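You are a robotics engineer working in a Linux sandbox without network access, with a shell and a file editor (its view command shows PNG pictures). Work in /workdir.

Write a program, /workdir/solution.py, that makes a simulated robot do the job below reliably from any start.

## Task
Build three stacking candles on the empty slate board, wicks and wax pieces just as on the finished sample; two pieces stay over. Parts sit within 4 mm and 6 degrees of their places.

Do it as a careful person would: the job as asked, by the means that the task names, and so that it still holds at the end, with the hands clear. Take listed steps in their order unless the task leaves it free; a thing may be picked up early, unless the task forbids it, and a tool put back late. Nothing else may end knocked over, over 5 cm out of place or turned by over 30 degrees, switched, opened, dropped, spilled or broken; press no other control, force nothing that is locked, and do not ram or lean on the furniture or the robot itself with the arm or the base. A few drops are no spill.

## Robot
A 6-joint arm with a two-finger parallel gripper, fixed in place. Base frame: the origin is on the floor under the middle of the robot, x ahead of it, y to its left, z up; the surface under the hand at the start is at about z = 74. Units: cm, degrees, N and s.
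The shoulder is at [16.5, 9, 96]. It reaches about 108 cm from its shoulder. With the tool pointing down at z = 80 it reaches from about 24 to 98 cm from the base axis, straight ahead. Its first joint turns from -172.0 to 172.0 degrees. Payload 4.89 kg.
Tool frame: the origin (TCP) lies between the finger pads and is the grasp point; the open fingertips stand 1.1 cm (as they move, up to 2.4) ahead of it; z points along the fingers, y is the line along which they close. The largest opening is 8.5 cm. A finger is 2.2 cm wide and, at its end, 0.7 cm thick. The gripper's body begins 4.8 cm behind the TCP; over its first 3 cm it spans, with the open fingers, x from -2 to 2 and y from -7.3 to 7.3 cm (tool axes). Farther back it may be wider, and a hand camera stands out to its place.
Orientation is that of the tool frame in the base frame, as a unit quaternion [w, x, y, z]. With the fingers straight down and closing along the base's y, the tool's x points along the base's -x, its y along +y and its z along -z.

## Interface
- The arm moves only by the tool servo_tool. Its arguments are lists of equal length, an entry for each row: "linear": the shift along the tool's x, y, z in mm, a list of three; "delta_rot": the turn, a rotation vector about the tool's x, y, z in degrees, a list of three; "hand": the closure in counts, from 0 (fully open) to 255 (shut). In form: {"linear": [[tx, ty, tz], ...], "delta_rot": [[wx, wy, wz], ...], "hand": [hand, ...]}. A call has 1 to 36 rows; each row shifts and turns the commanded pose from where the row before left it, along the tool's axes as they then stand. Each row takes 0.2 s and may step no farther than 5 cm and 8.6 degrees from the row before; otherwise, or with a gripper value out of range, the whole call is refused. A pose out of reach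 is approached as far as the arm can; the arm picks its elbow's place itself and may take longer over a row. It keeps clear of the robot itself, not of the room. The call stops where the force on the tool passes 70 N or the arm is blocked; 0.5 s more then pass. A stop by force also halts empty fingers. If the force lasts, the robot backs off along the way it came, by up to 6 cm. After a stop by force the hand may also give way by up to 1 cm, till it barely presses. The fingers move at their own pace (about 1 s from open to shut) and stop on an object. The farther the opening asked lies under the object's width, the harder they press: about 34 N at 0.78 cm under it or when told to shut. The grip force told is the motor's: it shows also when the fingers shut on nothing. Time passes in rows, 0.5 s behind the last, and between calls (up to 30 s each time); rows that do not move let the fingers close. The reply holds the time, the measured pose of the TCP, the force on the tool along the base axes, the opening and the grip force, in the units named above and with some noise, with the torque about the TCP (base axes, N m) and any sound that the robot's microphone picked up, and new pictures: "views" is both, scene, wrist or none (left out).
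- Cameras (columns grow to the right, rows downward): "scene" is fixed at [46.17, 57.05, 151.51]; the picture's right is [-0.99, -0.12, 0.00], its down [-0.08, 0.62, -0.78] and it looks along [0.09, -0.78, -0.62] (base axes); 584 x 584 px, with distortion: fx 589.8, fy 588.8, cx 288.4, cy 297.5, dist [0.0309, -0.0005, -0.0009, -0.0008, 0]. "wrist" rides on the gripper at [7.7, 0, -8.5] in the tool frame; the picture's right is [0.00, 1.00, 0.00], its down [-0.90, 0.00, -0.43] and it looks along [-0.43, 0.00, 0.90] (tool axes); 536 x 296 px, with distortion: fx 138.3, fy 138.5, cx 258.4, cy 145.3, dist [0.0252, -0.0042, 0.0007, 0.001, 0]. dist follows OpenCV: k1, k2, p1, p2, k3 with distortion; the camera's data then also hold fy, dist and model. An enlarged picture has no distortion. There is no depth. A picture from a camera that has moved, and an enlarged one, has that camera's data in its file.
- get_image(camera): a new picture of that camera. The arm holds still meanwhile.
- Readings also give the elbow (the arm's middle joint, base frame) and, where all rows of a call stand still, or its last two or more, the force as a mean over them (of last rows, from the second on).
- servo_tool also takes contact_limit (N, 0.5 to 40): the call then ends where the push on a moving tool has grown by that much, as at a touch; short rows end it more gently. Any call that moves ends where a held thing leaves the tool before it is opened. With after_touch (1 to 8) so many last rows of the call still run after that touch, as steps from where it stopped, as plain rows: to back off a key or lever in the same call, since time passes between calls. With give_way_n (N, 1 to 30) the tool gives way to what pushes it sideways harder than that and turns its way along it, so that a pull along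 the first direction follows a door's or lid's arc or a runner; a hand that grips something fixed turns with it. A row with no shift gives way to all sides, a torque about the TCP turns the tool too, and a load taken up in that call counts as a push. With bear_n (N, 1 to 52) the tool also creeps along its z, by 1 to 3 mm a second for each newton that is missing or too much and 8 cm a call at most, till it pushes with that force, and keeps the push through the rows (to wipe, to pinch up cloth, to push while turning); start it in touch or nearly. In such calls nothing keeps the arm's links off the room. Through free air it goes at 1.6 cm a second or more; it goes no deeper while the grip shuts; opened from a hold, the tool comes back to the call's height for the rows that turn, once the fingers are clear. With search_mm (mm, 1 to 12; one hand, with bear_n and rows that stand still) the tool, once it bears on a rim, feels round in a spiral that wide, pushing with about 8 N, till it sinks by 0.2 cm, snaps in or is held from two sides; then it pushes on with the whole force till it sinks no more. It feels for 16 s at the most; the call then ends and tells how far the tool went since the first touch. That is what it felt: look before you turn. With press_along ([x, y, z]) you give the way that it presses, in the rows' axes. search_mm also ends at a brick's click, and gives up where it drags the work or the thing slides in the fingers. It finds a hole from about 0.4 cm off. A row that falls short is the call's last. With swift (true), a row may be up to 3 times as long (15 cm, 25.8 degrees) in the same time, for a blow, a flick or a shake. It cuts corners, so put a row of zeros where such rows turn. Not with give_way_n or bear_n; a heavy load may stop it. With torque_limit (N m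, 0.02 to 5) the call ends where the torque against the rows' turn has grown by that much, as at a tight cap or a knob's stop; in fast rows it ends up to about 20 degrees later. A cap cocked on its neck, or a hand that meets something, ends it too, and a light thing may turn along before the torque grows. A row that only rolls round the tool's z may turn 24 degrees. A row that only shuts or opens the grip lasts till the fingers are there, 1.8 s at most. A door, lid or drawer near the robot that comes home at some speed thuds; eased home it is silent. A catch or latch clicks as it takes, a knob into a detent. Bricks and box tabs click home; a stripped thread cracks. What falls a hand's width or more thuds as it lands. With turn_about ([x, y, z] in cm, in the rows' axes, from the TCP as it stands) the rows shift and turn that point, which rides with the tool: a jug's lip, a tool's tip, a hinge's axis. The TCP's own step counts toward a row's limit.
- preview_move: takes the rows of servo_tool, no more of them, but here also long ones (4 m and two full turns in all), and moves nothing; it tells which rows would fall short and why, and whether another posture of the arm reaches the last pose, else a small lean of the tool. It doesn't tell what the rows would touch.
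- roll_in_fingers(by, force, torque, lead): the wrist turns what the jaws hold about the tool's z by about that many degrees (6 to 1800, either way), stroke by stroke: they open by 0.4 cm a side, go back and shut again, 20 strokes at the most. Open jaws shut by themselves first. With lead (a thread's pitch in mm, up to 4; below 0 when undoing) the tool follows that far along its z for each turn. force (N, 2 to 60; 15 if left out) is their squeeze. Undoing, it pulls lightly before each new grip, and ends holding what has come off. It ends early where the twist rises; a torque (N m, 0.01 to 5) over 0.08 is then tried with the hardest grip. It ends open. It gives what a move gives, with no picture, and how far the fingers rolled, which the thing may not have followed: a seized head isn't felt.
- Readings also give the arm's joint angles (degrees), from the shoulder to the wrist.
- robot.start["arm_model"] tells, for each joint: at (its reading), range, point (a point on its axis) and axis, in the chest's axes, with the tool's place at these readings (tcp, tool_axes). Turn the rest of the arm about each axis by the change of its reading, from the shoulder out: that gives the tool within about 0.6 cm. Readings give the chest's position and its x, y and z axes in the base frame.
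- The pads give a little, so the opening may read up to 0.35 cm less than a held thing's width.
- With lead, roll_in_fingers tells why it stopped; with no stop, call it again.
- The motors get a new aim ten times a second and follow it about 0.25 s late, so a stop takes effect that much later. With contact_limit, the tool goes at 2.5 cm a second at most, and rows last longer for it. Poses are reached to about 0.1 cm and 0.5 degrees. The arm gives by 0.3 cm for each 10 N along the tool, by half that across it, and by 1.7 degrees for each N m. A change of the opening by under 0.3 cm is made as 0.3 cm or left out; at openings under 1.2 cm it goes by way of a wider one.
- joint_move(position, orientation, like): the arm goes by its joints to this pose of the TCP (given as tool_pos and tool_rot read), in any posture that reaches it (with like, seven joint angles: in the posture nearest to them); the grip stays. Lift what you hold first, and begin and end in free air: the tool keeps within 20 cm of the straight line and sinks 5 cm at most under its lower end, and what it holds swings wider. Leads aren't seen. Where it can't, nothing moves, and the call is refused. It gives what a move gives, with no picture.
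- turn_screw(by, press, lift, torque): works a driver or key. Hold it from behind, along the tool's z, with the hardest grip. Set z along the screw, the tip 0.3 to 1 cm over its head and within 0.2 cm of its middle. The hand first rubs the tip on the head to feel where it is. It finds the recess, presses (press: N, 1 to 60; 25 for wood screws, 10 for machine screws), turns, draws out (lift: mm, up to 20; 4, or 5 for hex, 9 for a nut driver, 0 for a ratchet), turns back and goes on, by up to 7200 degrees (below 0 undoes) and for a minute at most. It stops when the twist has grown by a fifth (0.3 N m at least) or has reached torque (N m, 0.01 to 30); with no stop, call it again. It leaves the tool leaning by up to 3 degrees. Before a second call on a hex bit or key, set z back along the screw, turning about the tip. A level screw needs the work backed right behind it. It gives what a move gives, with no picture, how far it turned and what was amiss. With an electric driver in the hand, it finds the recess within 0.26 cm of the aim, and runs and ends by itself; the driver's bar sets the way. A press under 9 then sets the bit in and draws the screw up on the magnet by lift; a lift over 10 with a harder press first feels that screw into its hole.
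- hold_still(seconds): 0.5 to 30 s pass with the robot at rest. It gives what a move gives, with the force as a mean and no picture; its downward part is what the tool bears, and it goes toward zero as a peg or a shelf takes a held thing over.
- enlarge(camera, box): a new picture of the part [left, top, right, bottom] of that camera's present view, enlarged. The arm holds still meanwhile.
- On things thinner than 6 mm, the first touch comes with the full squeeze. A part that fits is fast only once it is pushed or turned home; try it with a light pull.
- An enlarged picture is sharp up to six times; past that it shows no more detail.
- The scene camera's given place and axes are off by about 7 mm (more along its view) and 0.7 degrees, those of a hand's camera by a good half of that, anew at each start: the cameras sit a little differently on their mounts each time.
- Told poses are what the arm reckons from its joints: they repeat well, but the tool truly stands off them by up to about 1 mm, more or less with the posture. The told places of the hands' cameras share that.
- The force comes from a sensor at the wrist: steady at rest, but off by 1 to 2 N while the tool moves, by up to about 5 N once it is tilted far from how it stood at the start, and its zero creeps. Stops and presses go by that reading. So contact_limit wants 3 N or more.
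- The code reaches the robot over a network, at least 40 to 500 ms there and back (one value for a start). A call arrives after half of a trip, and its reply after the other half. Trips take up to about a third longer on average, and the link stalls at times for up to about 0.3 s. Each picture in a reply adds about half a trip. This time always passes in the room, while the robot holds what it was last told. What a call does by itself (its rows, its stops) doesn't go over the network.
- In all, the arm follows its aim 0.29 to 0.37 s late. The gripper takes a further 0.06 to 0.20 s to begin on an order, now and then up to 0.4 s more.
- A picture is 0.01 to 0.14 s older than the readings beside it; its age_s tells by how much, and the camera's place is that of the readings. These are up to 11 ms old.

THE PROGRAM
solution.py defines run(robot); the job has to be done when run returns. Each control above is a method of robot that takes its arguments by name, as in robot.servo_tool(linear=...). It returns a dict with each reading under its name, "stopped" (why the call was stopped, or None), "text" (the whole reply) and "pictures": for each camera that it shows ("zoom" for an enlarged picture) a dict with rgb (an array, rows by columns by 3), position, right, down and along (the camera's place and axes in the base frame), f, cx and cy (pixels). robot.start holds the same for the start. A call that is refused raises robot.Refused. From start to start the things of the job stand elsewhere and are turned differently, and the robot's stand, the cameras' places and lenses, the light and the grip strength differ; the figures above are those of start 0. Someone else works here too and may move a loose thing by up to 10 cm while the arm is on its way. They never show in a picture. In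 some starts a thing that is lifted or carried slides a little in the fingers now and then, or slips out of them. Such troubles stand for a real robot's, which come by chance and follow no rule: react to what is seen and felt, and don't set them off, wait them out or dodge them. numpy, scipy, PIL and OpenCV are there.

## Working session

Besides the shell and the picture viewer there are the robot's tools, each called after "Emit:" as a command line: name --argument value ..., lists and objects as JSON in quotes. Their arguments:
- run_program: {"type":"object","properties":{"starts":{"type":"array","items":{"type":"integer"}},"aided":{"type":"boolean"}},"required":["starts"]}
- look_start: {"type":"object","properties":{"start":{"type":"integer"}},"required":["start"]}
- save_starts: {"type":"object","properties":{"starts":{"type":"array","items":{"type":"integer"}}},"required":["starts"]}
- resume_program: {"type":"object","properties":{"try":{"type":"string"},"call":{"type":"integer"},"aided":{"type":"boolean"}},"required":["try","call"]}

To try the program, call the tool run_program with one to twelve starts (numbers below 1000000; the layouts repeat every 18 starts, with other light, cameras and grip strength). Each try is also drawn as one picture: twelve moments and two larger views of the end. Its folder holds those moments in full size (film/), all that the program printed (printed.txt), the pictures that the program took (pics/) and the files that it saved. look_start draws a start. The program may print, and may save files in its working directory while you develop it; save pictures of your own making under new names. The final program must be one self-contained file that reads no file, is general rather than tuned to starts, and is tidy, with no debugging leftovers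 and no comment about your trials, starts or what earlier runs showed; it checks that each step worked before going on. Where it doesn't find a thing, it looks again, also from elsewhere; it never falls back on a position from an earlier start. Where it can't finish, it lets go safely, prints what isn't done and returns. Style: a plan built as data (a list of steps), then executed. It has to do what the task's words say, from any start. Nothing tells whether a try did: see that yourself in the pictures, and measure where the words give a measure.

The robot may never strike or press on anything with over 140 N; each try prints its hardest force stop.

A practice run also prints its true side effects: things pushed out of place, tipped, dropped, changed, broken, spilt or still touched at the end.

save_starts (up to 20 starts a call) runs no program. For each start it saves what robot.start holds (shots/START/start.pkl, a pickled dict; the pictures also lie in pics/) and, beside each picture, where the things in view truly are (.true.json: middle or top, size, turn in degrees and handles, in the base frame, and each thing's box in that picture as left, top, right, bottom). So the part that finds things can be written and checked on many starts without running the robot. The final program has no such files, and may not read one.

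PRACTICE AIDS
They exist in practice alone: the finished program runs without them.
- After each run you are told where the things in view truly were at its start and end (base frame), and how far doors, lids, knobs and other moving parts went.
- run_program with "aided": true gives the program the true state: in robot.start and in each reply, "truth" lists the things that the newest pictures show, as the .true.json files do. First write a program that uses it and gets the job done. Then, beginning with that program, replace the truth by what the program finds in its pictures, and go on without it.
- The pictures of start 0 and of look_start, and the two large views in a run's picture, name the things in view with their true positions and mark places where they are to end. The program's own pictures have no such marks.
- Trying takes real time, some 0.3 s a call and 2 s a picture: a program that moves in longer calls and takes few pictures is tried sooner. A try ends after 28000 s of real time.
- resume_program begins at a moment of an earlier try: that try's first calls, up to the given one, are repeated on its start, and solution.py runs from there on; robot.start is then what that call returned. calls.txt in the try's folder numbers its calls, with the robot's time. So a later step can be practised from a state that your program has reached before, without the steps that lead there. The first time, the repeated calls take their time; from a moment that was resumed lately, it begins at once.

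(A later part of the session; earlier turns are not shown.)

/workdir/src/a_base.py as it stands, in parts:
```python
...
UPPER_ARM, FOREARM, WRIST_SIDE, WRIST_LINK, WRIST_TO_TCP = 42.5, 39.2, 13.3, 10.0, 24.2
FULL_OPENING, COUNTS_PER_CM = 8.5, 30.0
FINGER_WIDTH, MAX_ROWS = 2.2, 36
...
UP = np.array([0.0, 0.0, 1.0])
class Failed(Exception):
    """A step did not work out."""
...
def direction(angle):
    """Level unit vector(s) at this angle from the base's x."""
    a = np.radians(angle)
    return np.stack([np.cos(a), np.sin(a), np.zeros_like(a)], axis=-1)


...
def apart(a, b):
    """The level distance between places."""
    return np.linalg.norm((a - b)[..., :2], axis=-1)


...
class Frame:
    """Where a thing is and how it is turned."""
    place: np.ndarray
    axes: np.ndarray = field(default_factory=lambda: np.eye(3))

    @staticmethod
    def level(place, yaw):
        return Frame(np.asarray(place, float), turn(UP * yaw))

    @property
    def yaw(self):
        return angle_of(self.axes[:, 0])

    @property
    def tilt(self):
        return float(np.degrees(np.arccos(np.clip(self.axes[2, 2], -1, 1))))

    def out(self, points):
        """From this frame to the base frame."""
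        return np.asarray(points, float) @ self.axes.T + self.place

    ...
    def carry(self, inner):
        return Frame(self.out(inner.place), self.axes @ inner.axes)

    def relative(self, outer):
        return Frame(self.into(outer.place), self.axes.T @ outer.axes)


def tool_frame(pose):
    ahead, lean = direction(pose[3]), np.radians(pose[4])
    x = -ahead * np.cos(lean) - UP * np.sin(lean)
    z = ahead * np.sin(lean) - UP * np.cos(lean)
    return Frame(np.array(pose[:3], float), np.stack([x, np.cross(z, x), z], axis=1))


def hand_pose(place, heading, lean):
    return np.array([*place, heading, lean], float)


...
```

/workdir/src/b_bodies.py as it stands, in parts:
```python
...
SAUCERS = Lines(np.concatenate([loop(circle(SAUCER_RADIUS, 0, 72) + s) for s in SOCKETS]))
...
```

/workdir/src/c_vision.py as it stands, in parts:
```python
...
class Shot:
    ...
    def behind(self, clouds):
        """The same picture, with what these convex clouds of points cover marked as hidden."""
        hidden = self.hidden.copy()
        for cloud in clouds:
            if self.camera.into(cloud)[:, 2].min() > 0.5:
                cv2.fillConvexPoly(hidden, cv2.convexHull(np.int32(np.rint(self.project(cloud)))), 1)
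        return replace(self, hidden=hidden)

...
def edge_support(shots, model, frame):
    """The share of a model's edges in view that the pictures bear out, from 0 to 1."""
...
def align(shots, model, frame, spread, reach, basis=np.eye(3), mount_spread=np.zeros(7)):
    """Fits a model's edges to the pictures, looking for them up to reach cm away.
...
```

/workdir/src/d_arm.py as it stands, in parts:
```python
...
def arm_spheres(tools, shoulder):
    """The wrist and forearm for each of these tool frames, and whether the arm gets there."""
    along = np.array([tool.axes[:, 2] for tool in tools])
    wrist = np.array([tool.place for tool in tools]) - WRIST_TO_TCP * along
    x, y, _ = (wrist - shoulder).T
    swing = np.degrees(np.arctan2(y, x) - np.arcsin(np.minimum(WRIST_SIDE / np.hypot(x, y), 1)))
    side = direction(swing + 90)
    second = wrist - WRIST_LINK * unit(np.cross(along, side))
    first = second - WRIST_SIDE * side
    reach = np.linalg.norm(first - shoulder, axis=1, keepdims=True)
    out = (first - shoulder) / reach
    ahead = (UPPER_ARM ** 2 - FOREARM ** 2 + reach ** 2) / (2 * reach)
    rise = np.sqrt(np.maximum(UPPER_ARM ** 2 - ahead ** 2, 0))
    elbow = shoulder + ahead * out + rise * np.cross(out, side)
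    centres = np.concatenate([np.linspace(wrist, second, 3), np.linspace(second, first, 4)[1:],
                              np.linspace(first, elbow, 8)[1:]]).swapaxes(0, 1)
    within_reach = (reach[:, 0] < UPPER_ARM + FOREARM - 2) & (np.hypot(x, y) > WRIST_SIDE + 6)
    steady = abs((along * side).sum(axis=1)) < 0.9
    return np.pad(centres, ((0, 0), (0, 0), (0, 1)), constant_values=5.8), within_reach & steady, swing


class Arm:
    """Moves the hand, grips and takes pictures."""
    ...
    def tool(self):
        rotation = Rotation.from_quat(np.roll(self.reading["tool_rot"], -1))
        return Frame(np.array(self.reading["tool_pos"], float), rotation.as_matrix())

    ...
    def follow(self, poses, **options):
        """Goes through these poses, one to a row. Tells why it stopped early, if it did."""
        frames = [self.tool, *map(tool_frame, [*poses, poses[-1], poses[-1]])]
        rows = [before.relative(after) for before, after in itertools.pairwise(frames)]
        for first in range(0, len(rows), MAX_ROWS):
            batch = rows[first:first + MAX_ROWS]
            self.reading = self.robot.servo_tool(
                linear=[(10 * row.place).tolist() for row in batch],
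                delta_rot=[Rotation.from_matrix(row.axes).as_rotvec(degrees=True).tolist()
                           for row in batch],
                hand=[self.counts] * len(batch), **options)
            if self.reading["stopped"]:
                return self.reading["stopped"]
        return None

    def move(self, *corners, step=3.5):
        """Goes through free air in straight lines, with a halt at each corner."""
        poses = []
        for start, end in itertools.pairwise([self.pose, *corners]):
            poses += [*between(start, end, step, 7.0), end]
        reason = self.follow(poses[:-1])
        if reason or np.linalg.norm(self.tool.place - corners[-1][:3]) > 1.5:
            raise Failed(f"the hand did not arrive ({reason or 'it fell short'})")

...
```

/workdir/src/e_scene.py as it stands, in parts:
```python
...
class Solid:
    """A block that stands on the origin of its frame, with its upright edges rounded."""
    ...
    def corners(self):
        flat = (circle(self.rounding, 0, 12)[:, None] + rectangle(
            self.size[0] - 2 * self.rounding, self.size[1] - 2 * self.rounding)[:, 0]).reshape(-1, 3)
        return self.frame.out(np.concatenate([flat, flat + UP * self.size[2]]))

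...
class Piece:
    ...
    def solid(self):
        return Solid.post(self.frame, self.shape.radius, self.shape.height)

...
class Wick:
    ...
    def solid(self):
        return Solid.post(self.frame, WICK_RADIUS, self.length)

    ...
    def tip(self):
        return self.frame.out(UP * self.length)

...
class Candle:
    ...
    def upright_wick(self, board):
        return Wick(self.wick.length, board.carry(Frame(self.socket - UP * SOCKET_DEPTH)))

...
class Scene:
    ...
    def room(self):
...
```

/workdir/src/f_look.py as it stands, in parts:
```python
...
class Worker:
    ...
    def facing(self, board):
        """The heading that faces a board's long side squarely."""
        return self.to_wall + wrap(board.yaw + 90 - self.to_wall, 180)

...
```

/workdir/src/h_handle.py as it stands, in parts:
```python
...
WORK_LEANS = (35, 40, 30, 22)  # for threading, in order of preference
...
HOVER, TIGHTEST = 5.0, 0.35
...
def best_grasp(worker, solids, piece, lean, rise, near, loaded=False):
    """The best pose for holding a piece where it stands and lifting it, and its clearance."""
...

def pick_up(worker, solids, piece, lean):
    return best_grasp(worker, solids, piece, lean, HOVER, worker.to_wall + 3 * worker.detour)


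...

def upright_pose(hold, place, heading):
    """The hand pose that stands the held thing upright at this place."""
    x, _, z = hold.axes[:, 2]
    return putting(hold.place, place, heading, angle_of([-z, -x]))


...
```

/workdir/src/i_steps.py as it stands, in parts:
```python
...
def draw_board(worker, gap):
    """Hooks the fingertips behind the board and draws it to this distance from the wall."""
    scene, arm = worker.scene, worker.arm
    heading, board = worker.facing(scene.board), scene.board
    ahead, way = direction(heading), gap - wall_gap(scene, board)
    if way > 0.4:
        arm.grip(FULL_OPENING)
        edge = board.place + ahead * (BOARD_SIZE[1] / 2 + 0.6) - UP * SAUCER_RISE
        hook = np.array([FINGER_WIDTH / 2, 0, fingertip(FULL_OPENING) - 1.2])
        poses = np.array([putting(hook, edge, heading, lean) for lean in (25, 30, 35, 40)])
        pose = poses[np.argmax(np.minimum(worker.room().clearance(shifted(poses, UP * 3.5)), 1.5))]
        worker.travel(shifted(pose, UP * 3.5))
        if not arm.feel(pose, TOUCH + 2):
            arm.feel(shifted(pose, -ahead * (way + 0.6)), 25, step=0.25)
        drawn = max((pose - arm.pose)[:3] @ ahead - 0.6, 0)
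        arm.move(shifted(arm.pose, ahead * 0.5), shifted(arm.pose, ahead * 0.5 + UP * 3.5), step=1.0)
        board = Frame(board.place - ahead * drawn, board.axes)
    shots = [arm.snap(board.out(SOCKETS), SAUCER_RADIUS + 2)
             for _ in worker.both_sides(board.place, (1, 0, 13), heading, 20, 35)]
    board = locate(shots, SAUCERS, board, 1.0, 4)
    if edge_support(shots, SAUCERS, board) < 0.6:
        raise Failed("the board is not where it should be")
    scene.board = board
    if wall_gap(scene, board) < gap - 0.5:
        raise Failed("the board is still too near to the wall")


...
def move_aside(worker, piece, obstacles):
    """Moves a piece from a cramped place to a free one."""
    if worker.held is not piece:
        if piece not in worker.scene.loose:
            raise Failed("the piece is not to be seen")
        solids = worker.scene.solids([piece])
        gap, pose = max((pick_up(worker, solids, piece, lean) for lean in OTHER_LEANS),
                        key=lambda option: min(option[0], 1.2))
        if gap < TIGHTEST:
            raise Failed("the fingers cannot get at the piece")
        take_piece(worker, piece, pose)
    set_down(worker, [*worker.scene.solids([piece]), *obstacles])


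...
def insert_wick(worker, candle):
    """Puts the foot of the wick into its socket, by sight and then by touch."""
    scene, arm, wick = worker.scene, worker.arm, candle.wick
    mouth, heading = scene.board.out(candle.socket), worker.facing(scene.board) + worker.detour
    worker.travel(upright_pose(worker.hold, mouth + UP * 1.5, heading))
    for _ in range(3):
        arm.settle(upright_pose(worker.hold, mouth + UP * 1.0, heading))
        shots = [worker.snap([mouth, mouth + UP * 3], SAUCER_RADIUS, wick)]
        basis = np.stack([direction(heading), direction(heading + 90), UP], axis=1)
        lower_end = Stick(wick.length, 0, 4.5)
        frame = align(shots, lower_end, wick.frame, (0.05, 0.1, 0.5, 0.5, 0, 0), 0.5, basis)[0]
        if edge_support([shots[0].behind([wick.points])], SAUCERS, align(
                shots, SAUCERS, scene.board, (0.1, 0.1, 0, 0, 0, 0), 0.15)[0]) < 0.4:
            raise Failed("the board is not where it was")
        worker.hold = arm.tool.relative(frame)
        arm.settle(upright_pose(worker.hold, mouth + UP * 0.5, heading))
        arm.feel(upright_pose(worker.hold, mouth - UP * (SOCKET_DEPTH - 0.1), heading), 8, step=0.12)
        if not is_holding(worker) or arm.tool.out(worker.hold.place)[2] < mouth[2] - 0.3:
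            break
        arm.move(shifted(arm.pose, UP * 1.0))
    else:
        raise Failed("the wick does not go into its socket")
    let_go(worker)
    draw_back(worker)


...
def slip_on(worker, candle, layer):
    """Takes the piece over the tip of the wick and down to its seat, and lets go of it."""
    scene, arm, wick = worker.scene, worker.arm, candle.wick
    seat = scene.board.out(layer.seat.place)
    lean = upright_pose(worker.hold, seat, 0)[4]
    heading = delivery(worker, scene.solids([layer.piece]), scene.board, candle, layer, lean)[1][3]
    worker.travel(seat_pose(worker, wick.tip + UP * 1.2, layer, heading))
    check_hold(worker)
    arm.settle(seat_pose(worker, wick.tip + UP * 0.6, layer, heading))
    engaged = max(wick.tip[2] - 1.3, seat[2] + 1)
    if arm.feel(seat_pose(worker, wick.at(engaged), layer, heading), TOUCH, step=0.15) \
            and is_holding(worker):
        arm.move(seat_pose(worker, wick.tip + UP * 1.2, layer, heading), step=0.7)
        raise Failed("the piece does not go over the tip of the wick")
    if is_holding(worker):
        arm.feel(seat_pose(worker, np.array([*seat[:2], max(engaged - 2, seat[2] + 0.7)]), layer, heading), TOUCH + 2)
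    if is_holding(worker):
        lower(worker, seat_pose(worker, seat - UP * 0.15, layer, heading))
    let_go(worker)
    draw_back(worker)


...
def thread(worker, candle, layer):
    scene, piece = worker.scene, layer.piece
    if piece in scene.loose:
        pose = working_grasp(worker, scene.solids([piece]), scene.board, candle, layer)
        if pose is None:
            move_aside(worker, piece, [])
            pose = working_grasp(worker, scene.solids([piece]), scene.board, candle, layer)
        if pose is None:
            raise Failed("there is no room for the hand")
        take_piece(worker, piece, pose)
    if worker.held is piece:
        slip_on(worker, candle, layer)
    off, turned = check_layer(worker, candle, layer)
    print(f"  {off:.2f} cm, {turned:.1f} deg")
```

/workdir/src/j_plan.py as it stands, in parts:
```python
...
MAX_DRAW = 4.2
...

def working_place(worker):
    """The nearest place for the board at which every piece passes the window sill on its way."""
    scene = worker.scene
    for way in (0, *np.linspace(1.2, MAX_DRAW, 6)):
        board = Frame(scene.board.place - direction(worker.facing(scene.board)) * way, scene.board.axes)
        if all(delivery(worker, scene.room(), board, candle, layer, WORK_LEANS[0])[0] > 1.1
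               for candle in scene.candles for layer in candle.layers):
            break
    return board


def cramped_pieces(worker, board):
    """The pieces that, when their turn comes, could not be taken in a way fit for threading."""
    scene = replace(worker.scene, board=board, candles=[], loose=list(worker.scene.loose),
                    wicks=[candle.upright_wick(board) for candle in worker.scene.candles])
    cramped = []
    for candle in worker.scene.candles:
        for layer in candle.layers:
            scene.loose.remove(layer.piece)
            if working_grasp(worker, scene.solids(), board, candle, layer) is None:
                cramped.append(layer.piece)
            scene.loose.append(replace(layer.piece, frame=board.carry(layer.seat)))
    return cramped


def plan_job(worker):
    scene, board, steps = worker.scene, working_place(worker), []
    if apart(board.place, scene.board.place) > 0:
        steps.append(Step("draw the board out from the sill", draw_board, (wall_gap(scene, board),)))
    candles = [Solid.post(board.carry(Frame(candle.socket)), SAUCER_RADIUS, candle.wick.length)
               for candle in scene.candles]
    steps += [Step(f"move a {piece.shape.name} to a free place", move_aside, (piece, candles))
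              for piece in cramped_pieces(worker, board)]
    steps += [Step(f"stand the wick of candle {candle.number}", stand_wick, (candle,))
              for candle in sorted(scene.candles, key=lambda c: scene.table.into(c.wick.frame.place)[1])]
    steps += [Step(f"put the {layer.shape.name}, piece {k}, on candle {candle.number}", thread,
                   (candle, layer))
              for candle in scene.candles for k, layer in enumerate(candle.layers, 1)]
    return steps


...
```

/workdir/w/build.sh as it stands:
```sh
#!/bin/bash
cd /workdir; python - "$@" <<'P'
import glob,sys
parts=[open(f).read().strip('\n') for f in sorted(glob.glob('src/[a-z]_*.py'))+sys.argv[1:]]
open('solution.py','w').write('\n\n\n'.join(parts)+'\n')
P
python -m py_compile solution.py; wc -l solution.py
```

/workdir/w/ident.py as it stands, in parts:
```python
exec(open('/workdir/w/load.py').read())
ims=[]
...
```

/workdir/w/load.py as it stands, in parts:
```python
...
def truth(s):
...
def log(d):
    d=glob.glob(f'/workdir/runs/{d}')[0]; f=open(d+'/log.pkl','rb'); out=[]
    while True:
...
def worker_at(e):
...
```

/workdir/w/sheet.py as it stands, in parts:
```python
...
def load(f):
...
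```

Emit:
resume_program --try "013_start0" --call 94

```text
start 0: the program ran to its end; ended at 122 s after 3 calls; force stops 0; side effects: none; picture: runs/014_start0/film.png
truly, at the start (base frame, cm): slate candle board middle [49.7, -37.0, 75.2], turned -135.0 degrees; short wooden wick middle [62.1, -23.0, 81.9], turned -135.0 degrees; blue wax disc middle [46.6, -58.1, 74.8], turned 48.0 degrees; cream wax cube middle [46.9, -24.2, 75.7], turned -67.0 degrees; red ribbed wax drum middle [65.2, -0.3, 75.4], turned -90.0 degrees; yellow wax cone middle [13.9, -51.8, 75.8], turned -16.0 degrees; long wooden wick middle [65.8, -26.0, 84.7], turned -135.0 degrees; green wax cube middle [58.7, -8.1, 75.7], turned 177.0 degrees; cream wax ball middle [22.0, -54.6, 75.9], turned -156.0 degrees; yellow ribbed wax drum middle [55.7, -45.9, 75.4], turned 55.0 degrees; blue wax cube middle [79.1, -4.4, 75.7], turned -138.0 degrees; pink wax ball middle [64.0, -38.1, 75.9], turned 101.0 degrees; medium wooden wick middle [58.6, -19.5, 83.2], turned -135.0 degrees; purple ribbed wax drum middle [30.5, -42.5, 75.4], turned 4.0 degrees; yellow wax disc middle [91.0, -13.3, 74.8], turned -7.0 degrees; green wax ball middle [78.7, -20.4, 75.9], turned 77.0 degrees
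truly, at the end (base frame, cm): slate candle board middle [49.7, -37.0, 75.2], turned -135.0 degrees; short wooden wick middle [62.1, -23.0, 81.9], turned -135.0 degrees; blue wax disc middle [46.6, -58.1, 74.8], turned 48.0 degrees; cream wax cube middle [46.9, -24.2, 75.7], turned -67.0 degrees; red ribbed wax drum middle [65.2, -0.3, 75.4], turned -90.0 degrees; yellow wax cone middle [13.9, -51.8, 75.8], turned -16.0 degrees; long wooden wick middle [65.8, -26.0, 84.7], turned -135.0 degrees; green wax cube middle [58.7, -8.1, 75.7], turned 177.0 degrees; cream wax ball middle [22.0, -54.6, 75.9], turned -156.0 degrees; yellow ribbed wax drum middle [55.7, -45.9, 75.4], turned 55.0 degrees; blue wax cube middle [79.1, -4.4, 75.7], turned -138.0 degrees; pink wax ball middle [64.0, -38.1, 75.9], turned 101.0 degrees; medium wooden wick middle [58.6, -19.5, 83.2], turned -135.0 degrees; purple ribbed wax drum middle [30.5, -42.5, 75.4], turned 4.0 degrees; yellow wax disc middle [91.0, -13.3, 74.8], turned -7.0 degrees; green wax ball middle [78.7, -20.4, 75.9], turned 77.0 degrees
[ 17.23       -60.18        86.93       -44.25103267  44.93857407] [-107.3, 25.6, 0.0, 125.6, 175.5, 51.0, -54.4]
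[ 10.58 -66.94  86.96 -44.18  45.  ] would fall short: row 2, 3 (row 2: the arm would meet the robot's body; short by 1.6 cm and 0.0 degrees; no clear posture reaches the last pose from here; it does with the tool turned by [-8.0, 7.0, -11.0] degrees about the base axes)
the hand did not arrive (it fell short)
[ 13.95       -63.55        87.01       -44.11230208  44.91524341]  0.347, 0.856, -0.143]
ft_force: [-1.2, 0.0, -1.0]
ft_torque: [-0.08, -0.24, 0.06]
width: 8.51
grasp_force: 0.0
joint angles: [-109.8, 28.0, 0.0, 119.8, 170.2, 49.9, -57.4]
elbow: [-0.1, -19.0, 133.49]
out of reach, approached as far as the arm can: row 2 (row 2: the arm would meet the robot's body; short by 1.6 cm and 0.0 degrees)
joints allow a turn about the tool's z of: [230.0, -110.0]
chest position: [-0.01, 0.01, 95.99]
chest axes: [[1.0, -0.0001, 0.0], [0.0001, 1.0, 0.0], [0.0, 0.0, 1.0]]
```

```bash
cd /workdir && cat > w/x.py <<'P'
import re,pickle
def run(robot):
    a=Arm(robot); out=[]
    def prev(poses):
        fr=[a.tool,*map(tool_frame,poses)]; rows=[x.relative(y) for x,y in itertools.pairwise(fr)]
        return robot.preview_move(linear=[(10*r.place).tolist() for r in rows],delta_rot=[Rotation.from_matrix(r.axes).as_rotvec(degrees=True).tolist() for r in rows],hand=[0]*len(rows))
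    r=prev([a.pose+[1,0,0,0,0]]); print({k:v for k,v in r.items() if k in('text','stopped') or k not in robot.start})
    for r,z in ((42,77),(50,96),(60,77),(68,87),(80,77),(95,96)):
        for rel in range(-150,151,20):
            for sg in (1,-1):
                p=np.array([*(a.shoulder+direction(-45.)*r)[:2],z]); h=-45+rel
                leans=list(range(0,61,3))
                poses=[hand_pose([*p[:2],100],-45,0),hand_pose([*p[:2],100],-45+rel/2,0),hand_pose([*p[:2],100],h,0)]+[hand_pose(p,h,sg*l) for l in leans]
                t=prev(poses)['text']; m=re.search(r'fall short: row (\d+)',t)
                k=int(m.group(1))-4 if m else 99
                out.append((poses,k,t))
    pickle.dump(out,open('prev.pkl','wb'))
P
w/build.sh w/x.py
```

```text
1804 solution.py
```

Emit:
resume_program --try "013_start0" --call 0

```text
refused: call: 1 to 605 in that try
```

Emit:
run_program --starts '[0]'

```text
start 0: the program ran to its end; ended at 24 s after 193 calls; force stops 0; side effects: none; picture: runs/015_start0/film.png
truly, at the start (base frame, cm): slate candle board middle [49.7, -37.0, 75.2], turned -135.0 degrees; short wooden wick middle [62.1, -23.0, 81.9], turned -135.0 degrees; blue wax disc middle [46.6, -58.1, 74.8], turned 48.0 degrees; cream wax cube middle [46.9, -24.2, 75.7], turned -67.0 degrees; red ribbed wax drum middle [65.2, -0.3, 75.4], turned -90.0 degrees; yellow wax cone middle [13.9, -51.8, 75.8], turned -16.0 degrees; long wooden wick middle [65.8, -26.0, 84.7], turned -135.0 degrees; green wax cube middle [58.7, -8.1, 75.7], turned 177.0 degrees; cream wax ball middle [22.0, -54.6, 75.9], turned -156.0 degrees; yellow ribbed wax drum middle [55.7, -45.9, 75.4], turned 55.0 degrees; blue wax cube middle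 [79.1, -4.4, 75.7], turned -138.0 degrees; pink wax ball middle [64.0, -38.1, 75.9], turned 101.0 degrees; medium wooden wick middle [58.6, -19.5, 83.2], turned -135.0 degrees; purple ribbed wax drum middle [30.5, -42.5, 75.4], turned 4.0 degrees; yellow wax disc middle [91.0, -13.3, 74.8], turned -7.0 degrees; green wax ball middle [78.7, -20.4, 75.9], turned 77.0 degrees
truly, at the end (base frame, cm): slate candle board middle [49.7, -37.0, 75.2], turned -135.0 degrees; short wooden wick middle [62.1, -23.0, 81.9], turned -135.0 degrees; blue wax disc middle [46.6, -58.1, 74.8], turned 48.0 degrees; cream wax cube middle [46.9, -24.2, 75.7], turned -67.0 degrees; red ribbed wax drum middle [65.2, -0.3, 75.4], turned -90.0 degrees; yellow wax cone middle [13.9, -51.8, 75.8], turned -16.0 degrees; long wooden wick middle [65.8, -26.0, 84.7], turned -135.0 degrees; green wax cube middle [58.7, -8.1, 75.7], turned 177.0 degrees; cream wax ball middle [22.0, -54.6, 75.9], turned -156.0 degrees; yellow ribbed wax drum middle [55.7, -45.9, 75.4], turned 55.0 degrees; blue wax cube middle [79.1, -4.4, 75.7], turned -138.0 degrees; pink wax ball middle [64.0, -38.1, 75.9], turned 101.0 degrees; medium wooden wick middle [58.6, -19.5, 83.2], turned -135.0 degrees; purple ribbed wax drum middle [30.5, -42.5, 75.4], turned 4.0 degrees; yellow wax disc middle [91.0, -13.3, 74.8], turned -7.0 degrees; green wax ball middle [78.7, -20.4, 75.9], turned 77.0 degrees
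{'stopped': None, 'text': 'every row is in reach', 'every row is in reach': ''}
```

```bash
cd /workdir && cat > w/t.py <<'P'
exec(open('w/load.py').read())
import re
O=pickle.load(open('runs/015_start0/prev.pkl','rb')); sh=np.array([6,0,96.])
print('rel',list(range(-150,151,20)))
for i in range(6):
  for sg in (0,1):
    row=[]
    for j in range(16):
        poses,k,t=O[i*32+j*2+sg]
        why=re.search(r'\(row \d+: ([^;]*)',t); why=why.group(1) if why else ''
        code='B' if 'body' in why else 'J' if 'joint' in why else 'R' if why else ' '
        ok=arm_spheres([tool_frame(p) for p in poses[3:]],sh)[1]; mine=3*int(np.argmin(ok)) if not ok.all() else 99
        row.append('%3s%s/%-2s'%(3*k if k<99 else '-',code,mine if mine<99 else '-'))
    print(np.round(apart(poses[-1][:3],sh)),poses[-1][2],'+-'[sg],' '.join(row))
print({re.sub(r'[\d.]+','#',re.search(r'\(row \d+: ([^;]*)',t).group(1)) for _,k,t in O if k<99})
P
python w/t.py
```

```text
rel [-150, -130, -110, -90, -70, -50, -30, -10, 10, 30, 50, 70, 90, 110, 130, 150]
42.0 77.0 +   - /-    - /-    - /-    - /-    - /-    - /-   51B/-   45B/-   45B/-   54B/-    - /-    - /-    - /-    - /-    - /-    - /- 
42.0 77.0 -  54B/-    - /-    - /-    - /-    - /-    - /-    - /-    - /-    - /-    - /-    - /-    - /-    - /-    - /-    - /-   51B/- 
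50.0 96.0 +   - /-    - /-    - /-    - /-    - /-    - /-    - /-    - /-    - /-    - /-    - /-    - /-    - /-    - /-    - /-    - /- 
50.0 96.0 -   - /-    - /-    - /-    - /-    - /-    - /-    - /-    - /-    - /-    - /-    - /-    - /-    - /-    - /-    - /-    - /- 
60.0 77.0 +   - /-    - /-    - /-    - /-    - /-    - /-    - /-    - /-    - /-    - /-    - /-    - /-    - /-    - /-    - /-    - /- 
60.0 77.0 -   - /-    - /-    - /-    - /-    - /-    - /-    - /-    - /-    - /-    - /-    - /-    - /-    - /-    - /-    - /-    - /- 
68.0 87.0 +   - /57   - /-    - /-    - /-    - /-    - /-    - /-    - /-    - /-    - /-    - /-    - /-    - /-    - /-    - /-    - /57
68.0 87.0 -   - /-    - /-    - /-    - /-    - /-    - /-    - /57  60J/51  60J/51   - /57   - /-    - /-    - /-    - /-    - /-    - /- 
80.0 77.0 +  36J/27  48J/36   - /60   - /-    - /-    - /-    - /-    - /-    - /-    - /-    - /-    - /-    - /-    - /54  45J/36  36J/27
80.0 77.0 -   - /-    - /-    - /-    - /-    - /54  45J/36  36J/27  33J/24  33J/24  36J/27  48J/36   - /60   - /-    - /-    - /-    - /- 
95.0 96.0 +  -9J/0   -9J/0   -9J/0   -9J/0   -9J/0   -9J/0   -9J/0   -9J/0   -9J/0   -9J/0   -9J/0   -9J/0   -9J/0   -9J/0   -9J/0   -9J/0 
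95.0 96.0 -  -9J/0   -9J/0   -9J/0   -9J/0   -9J/0   -9J/0   -9J/0   -9J/0   -9J/0   -9J/0   -9J/0   -9J/0   -9J/0   -9J/0   -9J/0   -9J/0 
{'joint # at its end (# is at the shoulder)', "the arm would meet the robot's body"}
```

```bash
cd /workdir && cat > w/x.py <<'P'
import re,pickle
def run(robot):
    a=Arm.__new__(Arm); a.robot=robot; a.reading=robot.hold_still(seconds=.5); a.counts=0; a.shoulder=np.array([6,0,96.])
    def prev(poses):
        fr=[a.tool,*map(tool_frame,poses)]; rows=[x.relative(y) for x,y in itertools.pairwise(fr)]
        return robot.preview_move(linear=[(10*r.place).tolist() for r in rows],delta_rot=[Rotation.from_matrix(r.axes).as_rotvec(degrees=True).tolist() for r in rows],hand=[0]*len(rows))
    for r,z in ((52,77),(67,77),(67,87),(80,87),(67,100)):
        for lean,rel in ((0,40),(35,0),(35,40),(45,40),(35,80)):
            ds=np.arange(-60,-130,-3.)
            poses=[hand_pose([*(a.shoulder+direction(d)*r)[:2],z],d+rel,lean) for d in ds]
            t=prev(poses)['text']; m=re.search(r'fall short: row (\d+)',t)
            k=int(m.group(1))-1 if m else None
            print(r,z,lean,rel,m and (ds[k],arm_spheres([tool_frame(poses[k])],a.shoulder)[2].round(),t[t.index('(')+8:][:30]),end=' | ')
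        print()
P
w/build.sh w/x.py
```

```text
1801 solution.py
```

Emit:
resume_program --try "013_start0" --call 94

```text
start 0: the program ran to its end; ended at 124 s after 26 calls; force stops 0; side effects: none; picture: runs/016_start0/film.png
truly, at the start (base frame, cm): slate candle board middle [49.7, -37.0, 75.2], turned -135.0 degrees; short wooden wick middle [62.1, -23.0, 81.9], turned -135.0 degrees; blue wax disc middle [46.6, -58.1, 74.8], turned 48.0 degrees; cream wax cube middle [46.9, -24.2, 75.7], turned -67.0 degrees; red ribbed wax drum middle [65.2, -0.3, 75.4], turned -90.0 degrees; yellow wax cone middle [13.9, -51.8, 75.8], turned -16.0 degrees; long wooden wick middle [65.8, -26.0, 84.7], turned -135.0 degrees; green wax cube middle [58.7, -8.1, 75.7], turned 177.0 degrees; cream wax ball middle [22.0, -54.6, 75.9], turned -156.0 degrees; yellow ribbed wax drum middle [55.7, -45.9, 75.4], turned 55.0 degrees; blue wax cube middle [79.1, -4.4, 75.7], turned -138.0 degrees; pink wax ball middle [64.0, -38.1, 75.9], turned 101.0 degrees; medium wooden wick middle [58.6, -19.5, 83.2], turned -135.0 degrees; purple ribbed wax drum middle [30.5, -42.5, 75.4], turned 4.0 degrees; yellow wax disc middle [91.0, -13.3, 74.8], turned -7.0 degrees; green wax ball middle [78.7, -20.4, 75.9], turned 77.0 degrees
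truly, at the end (base frame, cm): slate candle board middle [49.7, -37.0, 75.2], turned -135.0 degrees; short wooden wick middle [62.1, -23.0, 81.9], turned -135.0 degrees; blue wax disc middle [46.6, -58.1, 74.8], turned 48.0 degrees; cream wax cube middle [46.9, -24.2, 75.7], turned -67.0 degrees; red ribbed wax drum middle [65.2, -0.3, 75.4], turned -90.0 degrees; yellow wax cone middle [13.9, -51.8, 75.8], turned -16.0 degrees; long wooden wick middle [65.8, -26.0, 84.7], turned -135.0 degrees; green wax cube middle [58.7, -8.1, 75.7], turned 177.0 degrees; cream wax ball middle [22.0, -54.6, 75.9], turned -156.0 degrees; yellow ribbed wax drum middle [55.7, -45.9, 75.4], turned 55.0 degrees; blue wax cube middle [79.1, -4.4, 75.7], turned -138.0 degrees; pink wax ball middle [64.0, -38.1, 75.9], turned 101.0 degrees; medium wooden wick middle [58.6, -19.5, 83.2], turned -135.0 degrees; purple ribbed wax drum middle [30.5, -42.5, 75.4], turned 4.0 degrees; yellow wax disc middle [91.0, -13.3, 74.8], turned -7.0 degrees; green wax ball middle [78.7, -20.4, 75.9], turned 77.0 degrees
52 77 0 40 (np.float64(-96.0), array([-111.]), " the arm would meet the robot'") | 52 77 35 0 (np.float64(-93.0), array([-113.]), " the arm would meet the robot'") | 52 77 35 40 (np.float64(-81.0), array([-111.]), "the arm would meet the robot's") | 52 77 45 40 (np.float64(-78.0), array([-113.]), "the arm would meet the robot's") | 52 77 35 80 (np.float64(-81.0), array([-111.]), "the arm would meet the robot's") | 
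67 77 0 40 (np.float64(-108.0), array([-119.]), " the arm would meet the robot'") | 67 77 35 0 (np.float64(-105.0), array([-119.]), " the arm would meet the robot'") | 67 77 35 40 (np.float64(-96.0), array([-118.]), " the arm would meet the robot'") | 67 77 45 40 (np.float64(-96.0), array([-122.]), " the arm would meet the robot'") | 67 77 35 80 (np.float64(-96.0), array([-120.]), " the arm would meet the robot'") | 
67 87 0 40 (np.float64(-102.0), array([-113.]), " the arm would meet the robot'") | 67 87 35 0 (np.float64(-99.0), array([-113.]), " the arm would meet the robot'") | 67 87 35 40 (np.float64(-90.0), array([-112.]), " the arm would meet the robot'") | 67 87 45 40 (np.float64(-87.0), array([-113.]), " the arm would meet the robot'") | 67 87 35 80 (np.float64(-90.0), array([-114.]), " the arm would meet the robot'") | 
80 87 0 40 (np.float64(-117.0), array([-127.]), " the arm would meet the robot'") | 80 87 35 0 (np.float64(-108.0), array([-120.]), " the arm would meet the robot'") | 80 87 35 40 (np.float64(-102.0), array([-120.]), " the arm would meet the robot'") | 80 87 45 40 (np.float64(-99.0), array([-120.]), " the arm would meet the robot'") | 80 87 35 80 (np.float64(-108.0), array([-128.]), " the arm would meet the robot'") | 
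67 100 0 40 (np.float64(-99.0), array([-110.]), " the arm would meet the robot'") | 67 100 35 0 (np.float64(-99.0), array([-113.]), " the arm would meet the robot'") | 67 100 35 40 (np.float64(-90.0), array([-112.]), " the arm would meet the robot'") | 67 100 45 40 (np.float64(-87.0), array([-113.]), " the arm would meet the robot'") | 67 100 35 80 (np.float64(-87.0), array([-111.]), " the arm would meet the robot'") |
```

```bash
cd /workdir && cat > w/ed.py <<'P'
def sub(f,a,b,n=1):
    f='/workdir/src/'+f; s=open(f).read(); assert a in s,(f,a); open(f,'w').write(s.replace(a,b,n))
def cut(f,a,b,new):
    f='/workdir/src/'+f; s=open(f).read(); i=s.index(a); j=s.index(b,i) if b else len(s); open(f,'w').write(s[:i]+new+s[j:])
P
python - <<'P'
exec(open('/workdir/w/ed.py').read())
sub('a_base.py',"FULL_OPENING, COUNTS","SWING_LIMIT = 108.0  # where the first joint would take the arm into the robot's body\nFULL_OPENING, COUNTS")
sub('d_arm.py',"    steady = abs((along * side).sum(axis=1)) < 0.9\n","    steady = (abs((along * side).sum(axis=1)) < 0.9) & (abs(swing) < SWING_LIMIT)\n")
sub('d_arm.py','''                return self.reading["stopped"]
''','''                return self.reading["stopped"]
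            if np.linalg.norm(self.tool.place - frames[first + len(batch)].place) > 1.5:
                return "it fell short"
''')
sub('d_arm.py','''        if reason or np.linalg.norm(self.tool.place - corners[-1][:3]) > 1.5:
            raise Failed(f"the hand did not arrive ({reason or 'it fell short'})")''','''        if reason:
            raise Failed(f"the hand did not arrive ({reason})")''')
cut('h_handle.py','def pick_up','def upright_pose','''def pick_up(worker, scene, piece, lean):
    return best_grasp(worker, scene.solids([piece]), piece, lean, HOVER,
                      worker.to_wall + 3 * worker.detour)


def delivery(worker, solids, board, candle, layer, lean):
    """The pose that sets a piece on its seat, and the clearance on the way down from the tip."""
    seated, wick = replace(layer.piece, frame=board.carry(layer.seat)), candle.upright_wick(board)
    return best_grasp(worker, [*solids, wick.solid], seated, lean,
                      wick.tip[2] + 1.2 - seated.frame.place[2], worker.facing(board), loaded=True)


def working_grasp(worker, scene, candle, layer):
    """A pose for taking a piece from which it can also be threaded, or None if there is none."""
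    solids, options = scene.solids([layer.piece, candle.wick]), []
    for rank, lean in enumerate(WORK_LEANS):
        gap, pose = pick_up(worker, scene, layer.piece, lean)
        if gap > TIGHTEST:
            gap = min(gap, 1.6 * delivery(worker, solids, scene.board, candle, layer, lean)[0])
        if gap > 1.0:
            return pose
        if gap > 0.55:
            options.append((gap - 0.1 * rank, pose))
    return max(options, key=lambda option: option[0], default=(0, None))[1]


''')
sub('i_steps.py','''        solids = worker.scene.solids([piece])
        gap, pose = max((pick_up(worker, solids, piece, lean)''','''        gap, pose = max((pick_up(worker, worker.scene, piece, lean)''')
sub('i_steps.py','working_grasp(worker, scene.solids([piece]), scene.board, candle, layer)','working_grasp(worker, scene, candle, layer)',2)
sub('i_steps.py','delivery(worker, scene.solids([layer.piece]), scene.board','delivery(worker, scene.solids([wick]), scene.board')
sub('i_steps.py','-ahead * (way + 0.6)), 25, step=0.25)','-ahead * (way + 1.1)), 40, step=0.25)')
sub('i_steps.py','@ ahead - 0.6, 0)','@ ahead - 1.1, 0)')
sub('i_steps.py','''        if edge_support([shots[0].behind([wick.points])], SAUCERS, align(
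                shots, SAUCERS, scene.board, (0.1, 0.1, 0, 0, 0, 0), 0.15)[0]) < 0.4:
            raise Failed("the board is not where it was")
        worker.hold = arm.tool.relative(frame)
''','''        worker.hold, shots = arm.tool.relative(frame), [shots[0].behind([wick.points])]
        board = align(shots, SAUCERS, scene.board, (0.2, 0.2, 0, 0, 0, 0), 0.25)[0]
        if edge_support(shots, SAUCERS, board) < 0.4:
            raise Failed("the board is not where it was")
        mouth = board.out(candle.socket)
''')
sub('i_steps.py','''    print(f"  {off:.2f} cm, {turned:.1f} deg")\n''','')
cut('j_plan.py','def working_place','def plan_job','''def working_place(worker):
    """The nearest place for the board at which every piece passes the window sill on its way."""
    scene = worker.scene
    for way in (0, *np.linspace(1.2, MAX_DRAW, 6)):
        board = Frame(scene.board.place - direction(worker.facing(scene.board)) * way, scene.board.axes)
        if all(delivery(worker, [solid.grown(0.55) for solid in scene.room()[1:]], board, candle, layer, WORK_LEANS[0])[0] > 0.55
               for candle in scene.candles for layer in candle.layers):
            break
    return board


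def cramped_pieces(worker, board):
    """The pieces that, when their turn comes, could not be taken in a way fit for threading."""
    candles = [replace(candle, wick=candle.upright_wick(board)) for candle in worker.scene.candles]
    scene = replace(worker.scene, board=board, loose=list(worker.scene.loose),
                    wicks=[candle.wick for candle in candles])
    cramped = []
    for candle in candles:
        for layer in candle.layers:
            if working_grasp(worker, scene, candle, layer) is None:
                cramped.append(layer.piece)
            scene.loose.remove(layer.piece)
            scene.loose.append(replace(layer.piece, frame=board.carry(layer.seat)))
    return cramped


''')
sub('e_scene.py','''    @property
    def top(self):''','''    def grown(self, margin):
        return Solid(self.frame.carry(Frame(-UP * margin)), np.add(self.size, 2 * margin), self.rounding)

    @property
    def top(self):''')
P
cat > w/t.py <<'P'
exec(open('w/load.py').read())
for s in range(18):
    P=np.array([t['centre'] for n,t in truth(s).items() if 'wax' in n])-[6,0,0]
    print(s,(np.degrees(np.arctan2(P[:,1],P[:,0])-np.arcsin(13.3/np.hypot(P[:,0],P[:,1])))).min().round(),end='; ')
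for r in ('013_start16','013_start0'):
    e=[e for e in log(r) if 'read the' not in e['tag'] and e['state']['candles']][0]; w=worker_at(e); t=time.time()
    print([(s.title,s.arguments[0] if 'draw' in s.title else '') for s in plan_job(w)][:5],time.time()-t)
P
python w/t.py; w/build.sh w/rec.py
```

```text
0 -96.0; 1 -87.0; 2 -91.0; 3 -93.0; 4 -82.0; 5 -93.0; 6 -87.0; 7 -100.0; 8 -90.0; 9 -88.0; 10 -85.0; 11 -91.0; 12 -84.0; 13 -83.0; 14 -86.0; 15 -80.0; 16 -85.0; 17 -86.0; [('draw the board out from the sill', np.float64(13.262103228010133)), ('stand the wick of candle 3', ''), ('stand the wick of candle 1', ''), ('stand the wick of candle 2', ''), ('put the disc, piece 1, on candle 1', '')] 4.2835516929626465
[('move a drum to a free place', ''), ('move a ball to a free place', ''), ('stand the wick of candle 3', ''), ('stand the wick of candle 1', ''), ('stand the wick of candle 2', '')] 1.864574670791626
1853 solution.py
```

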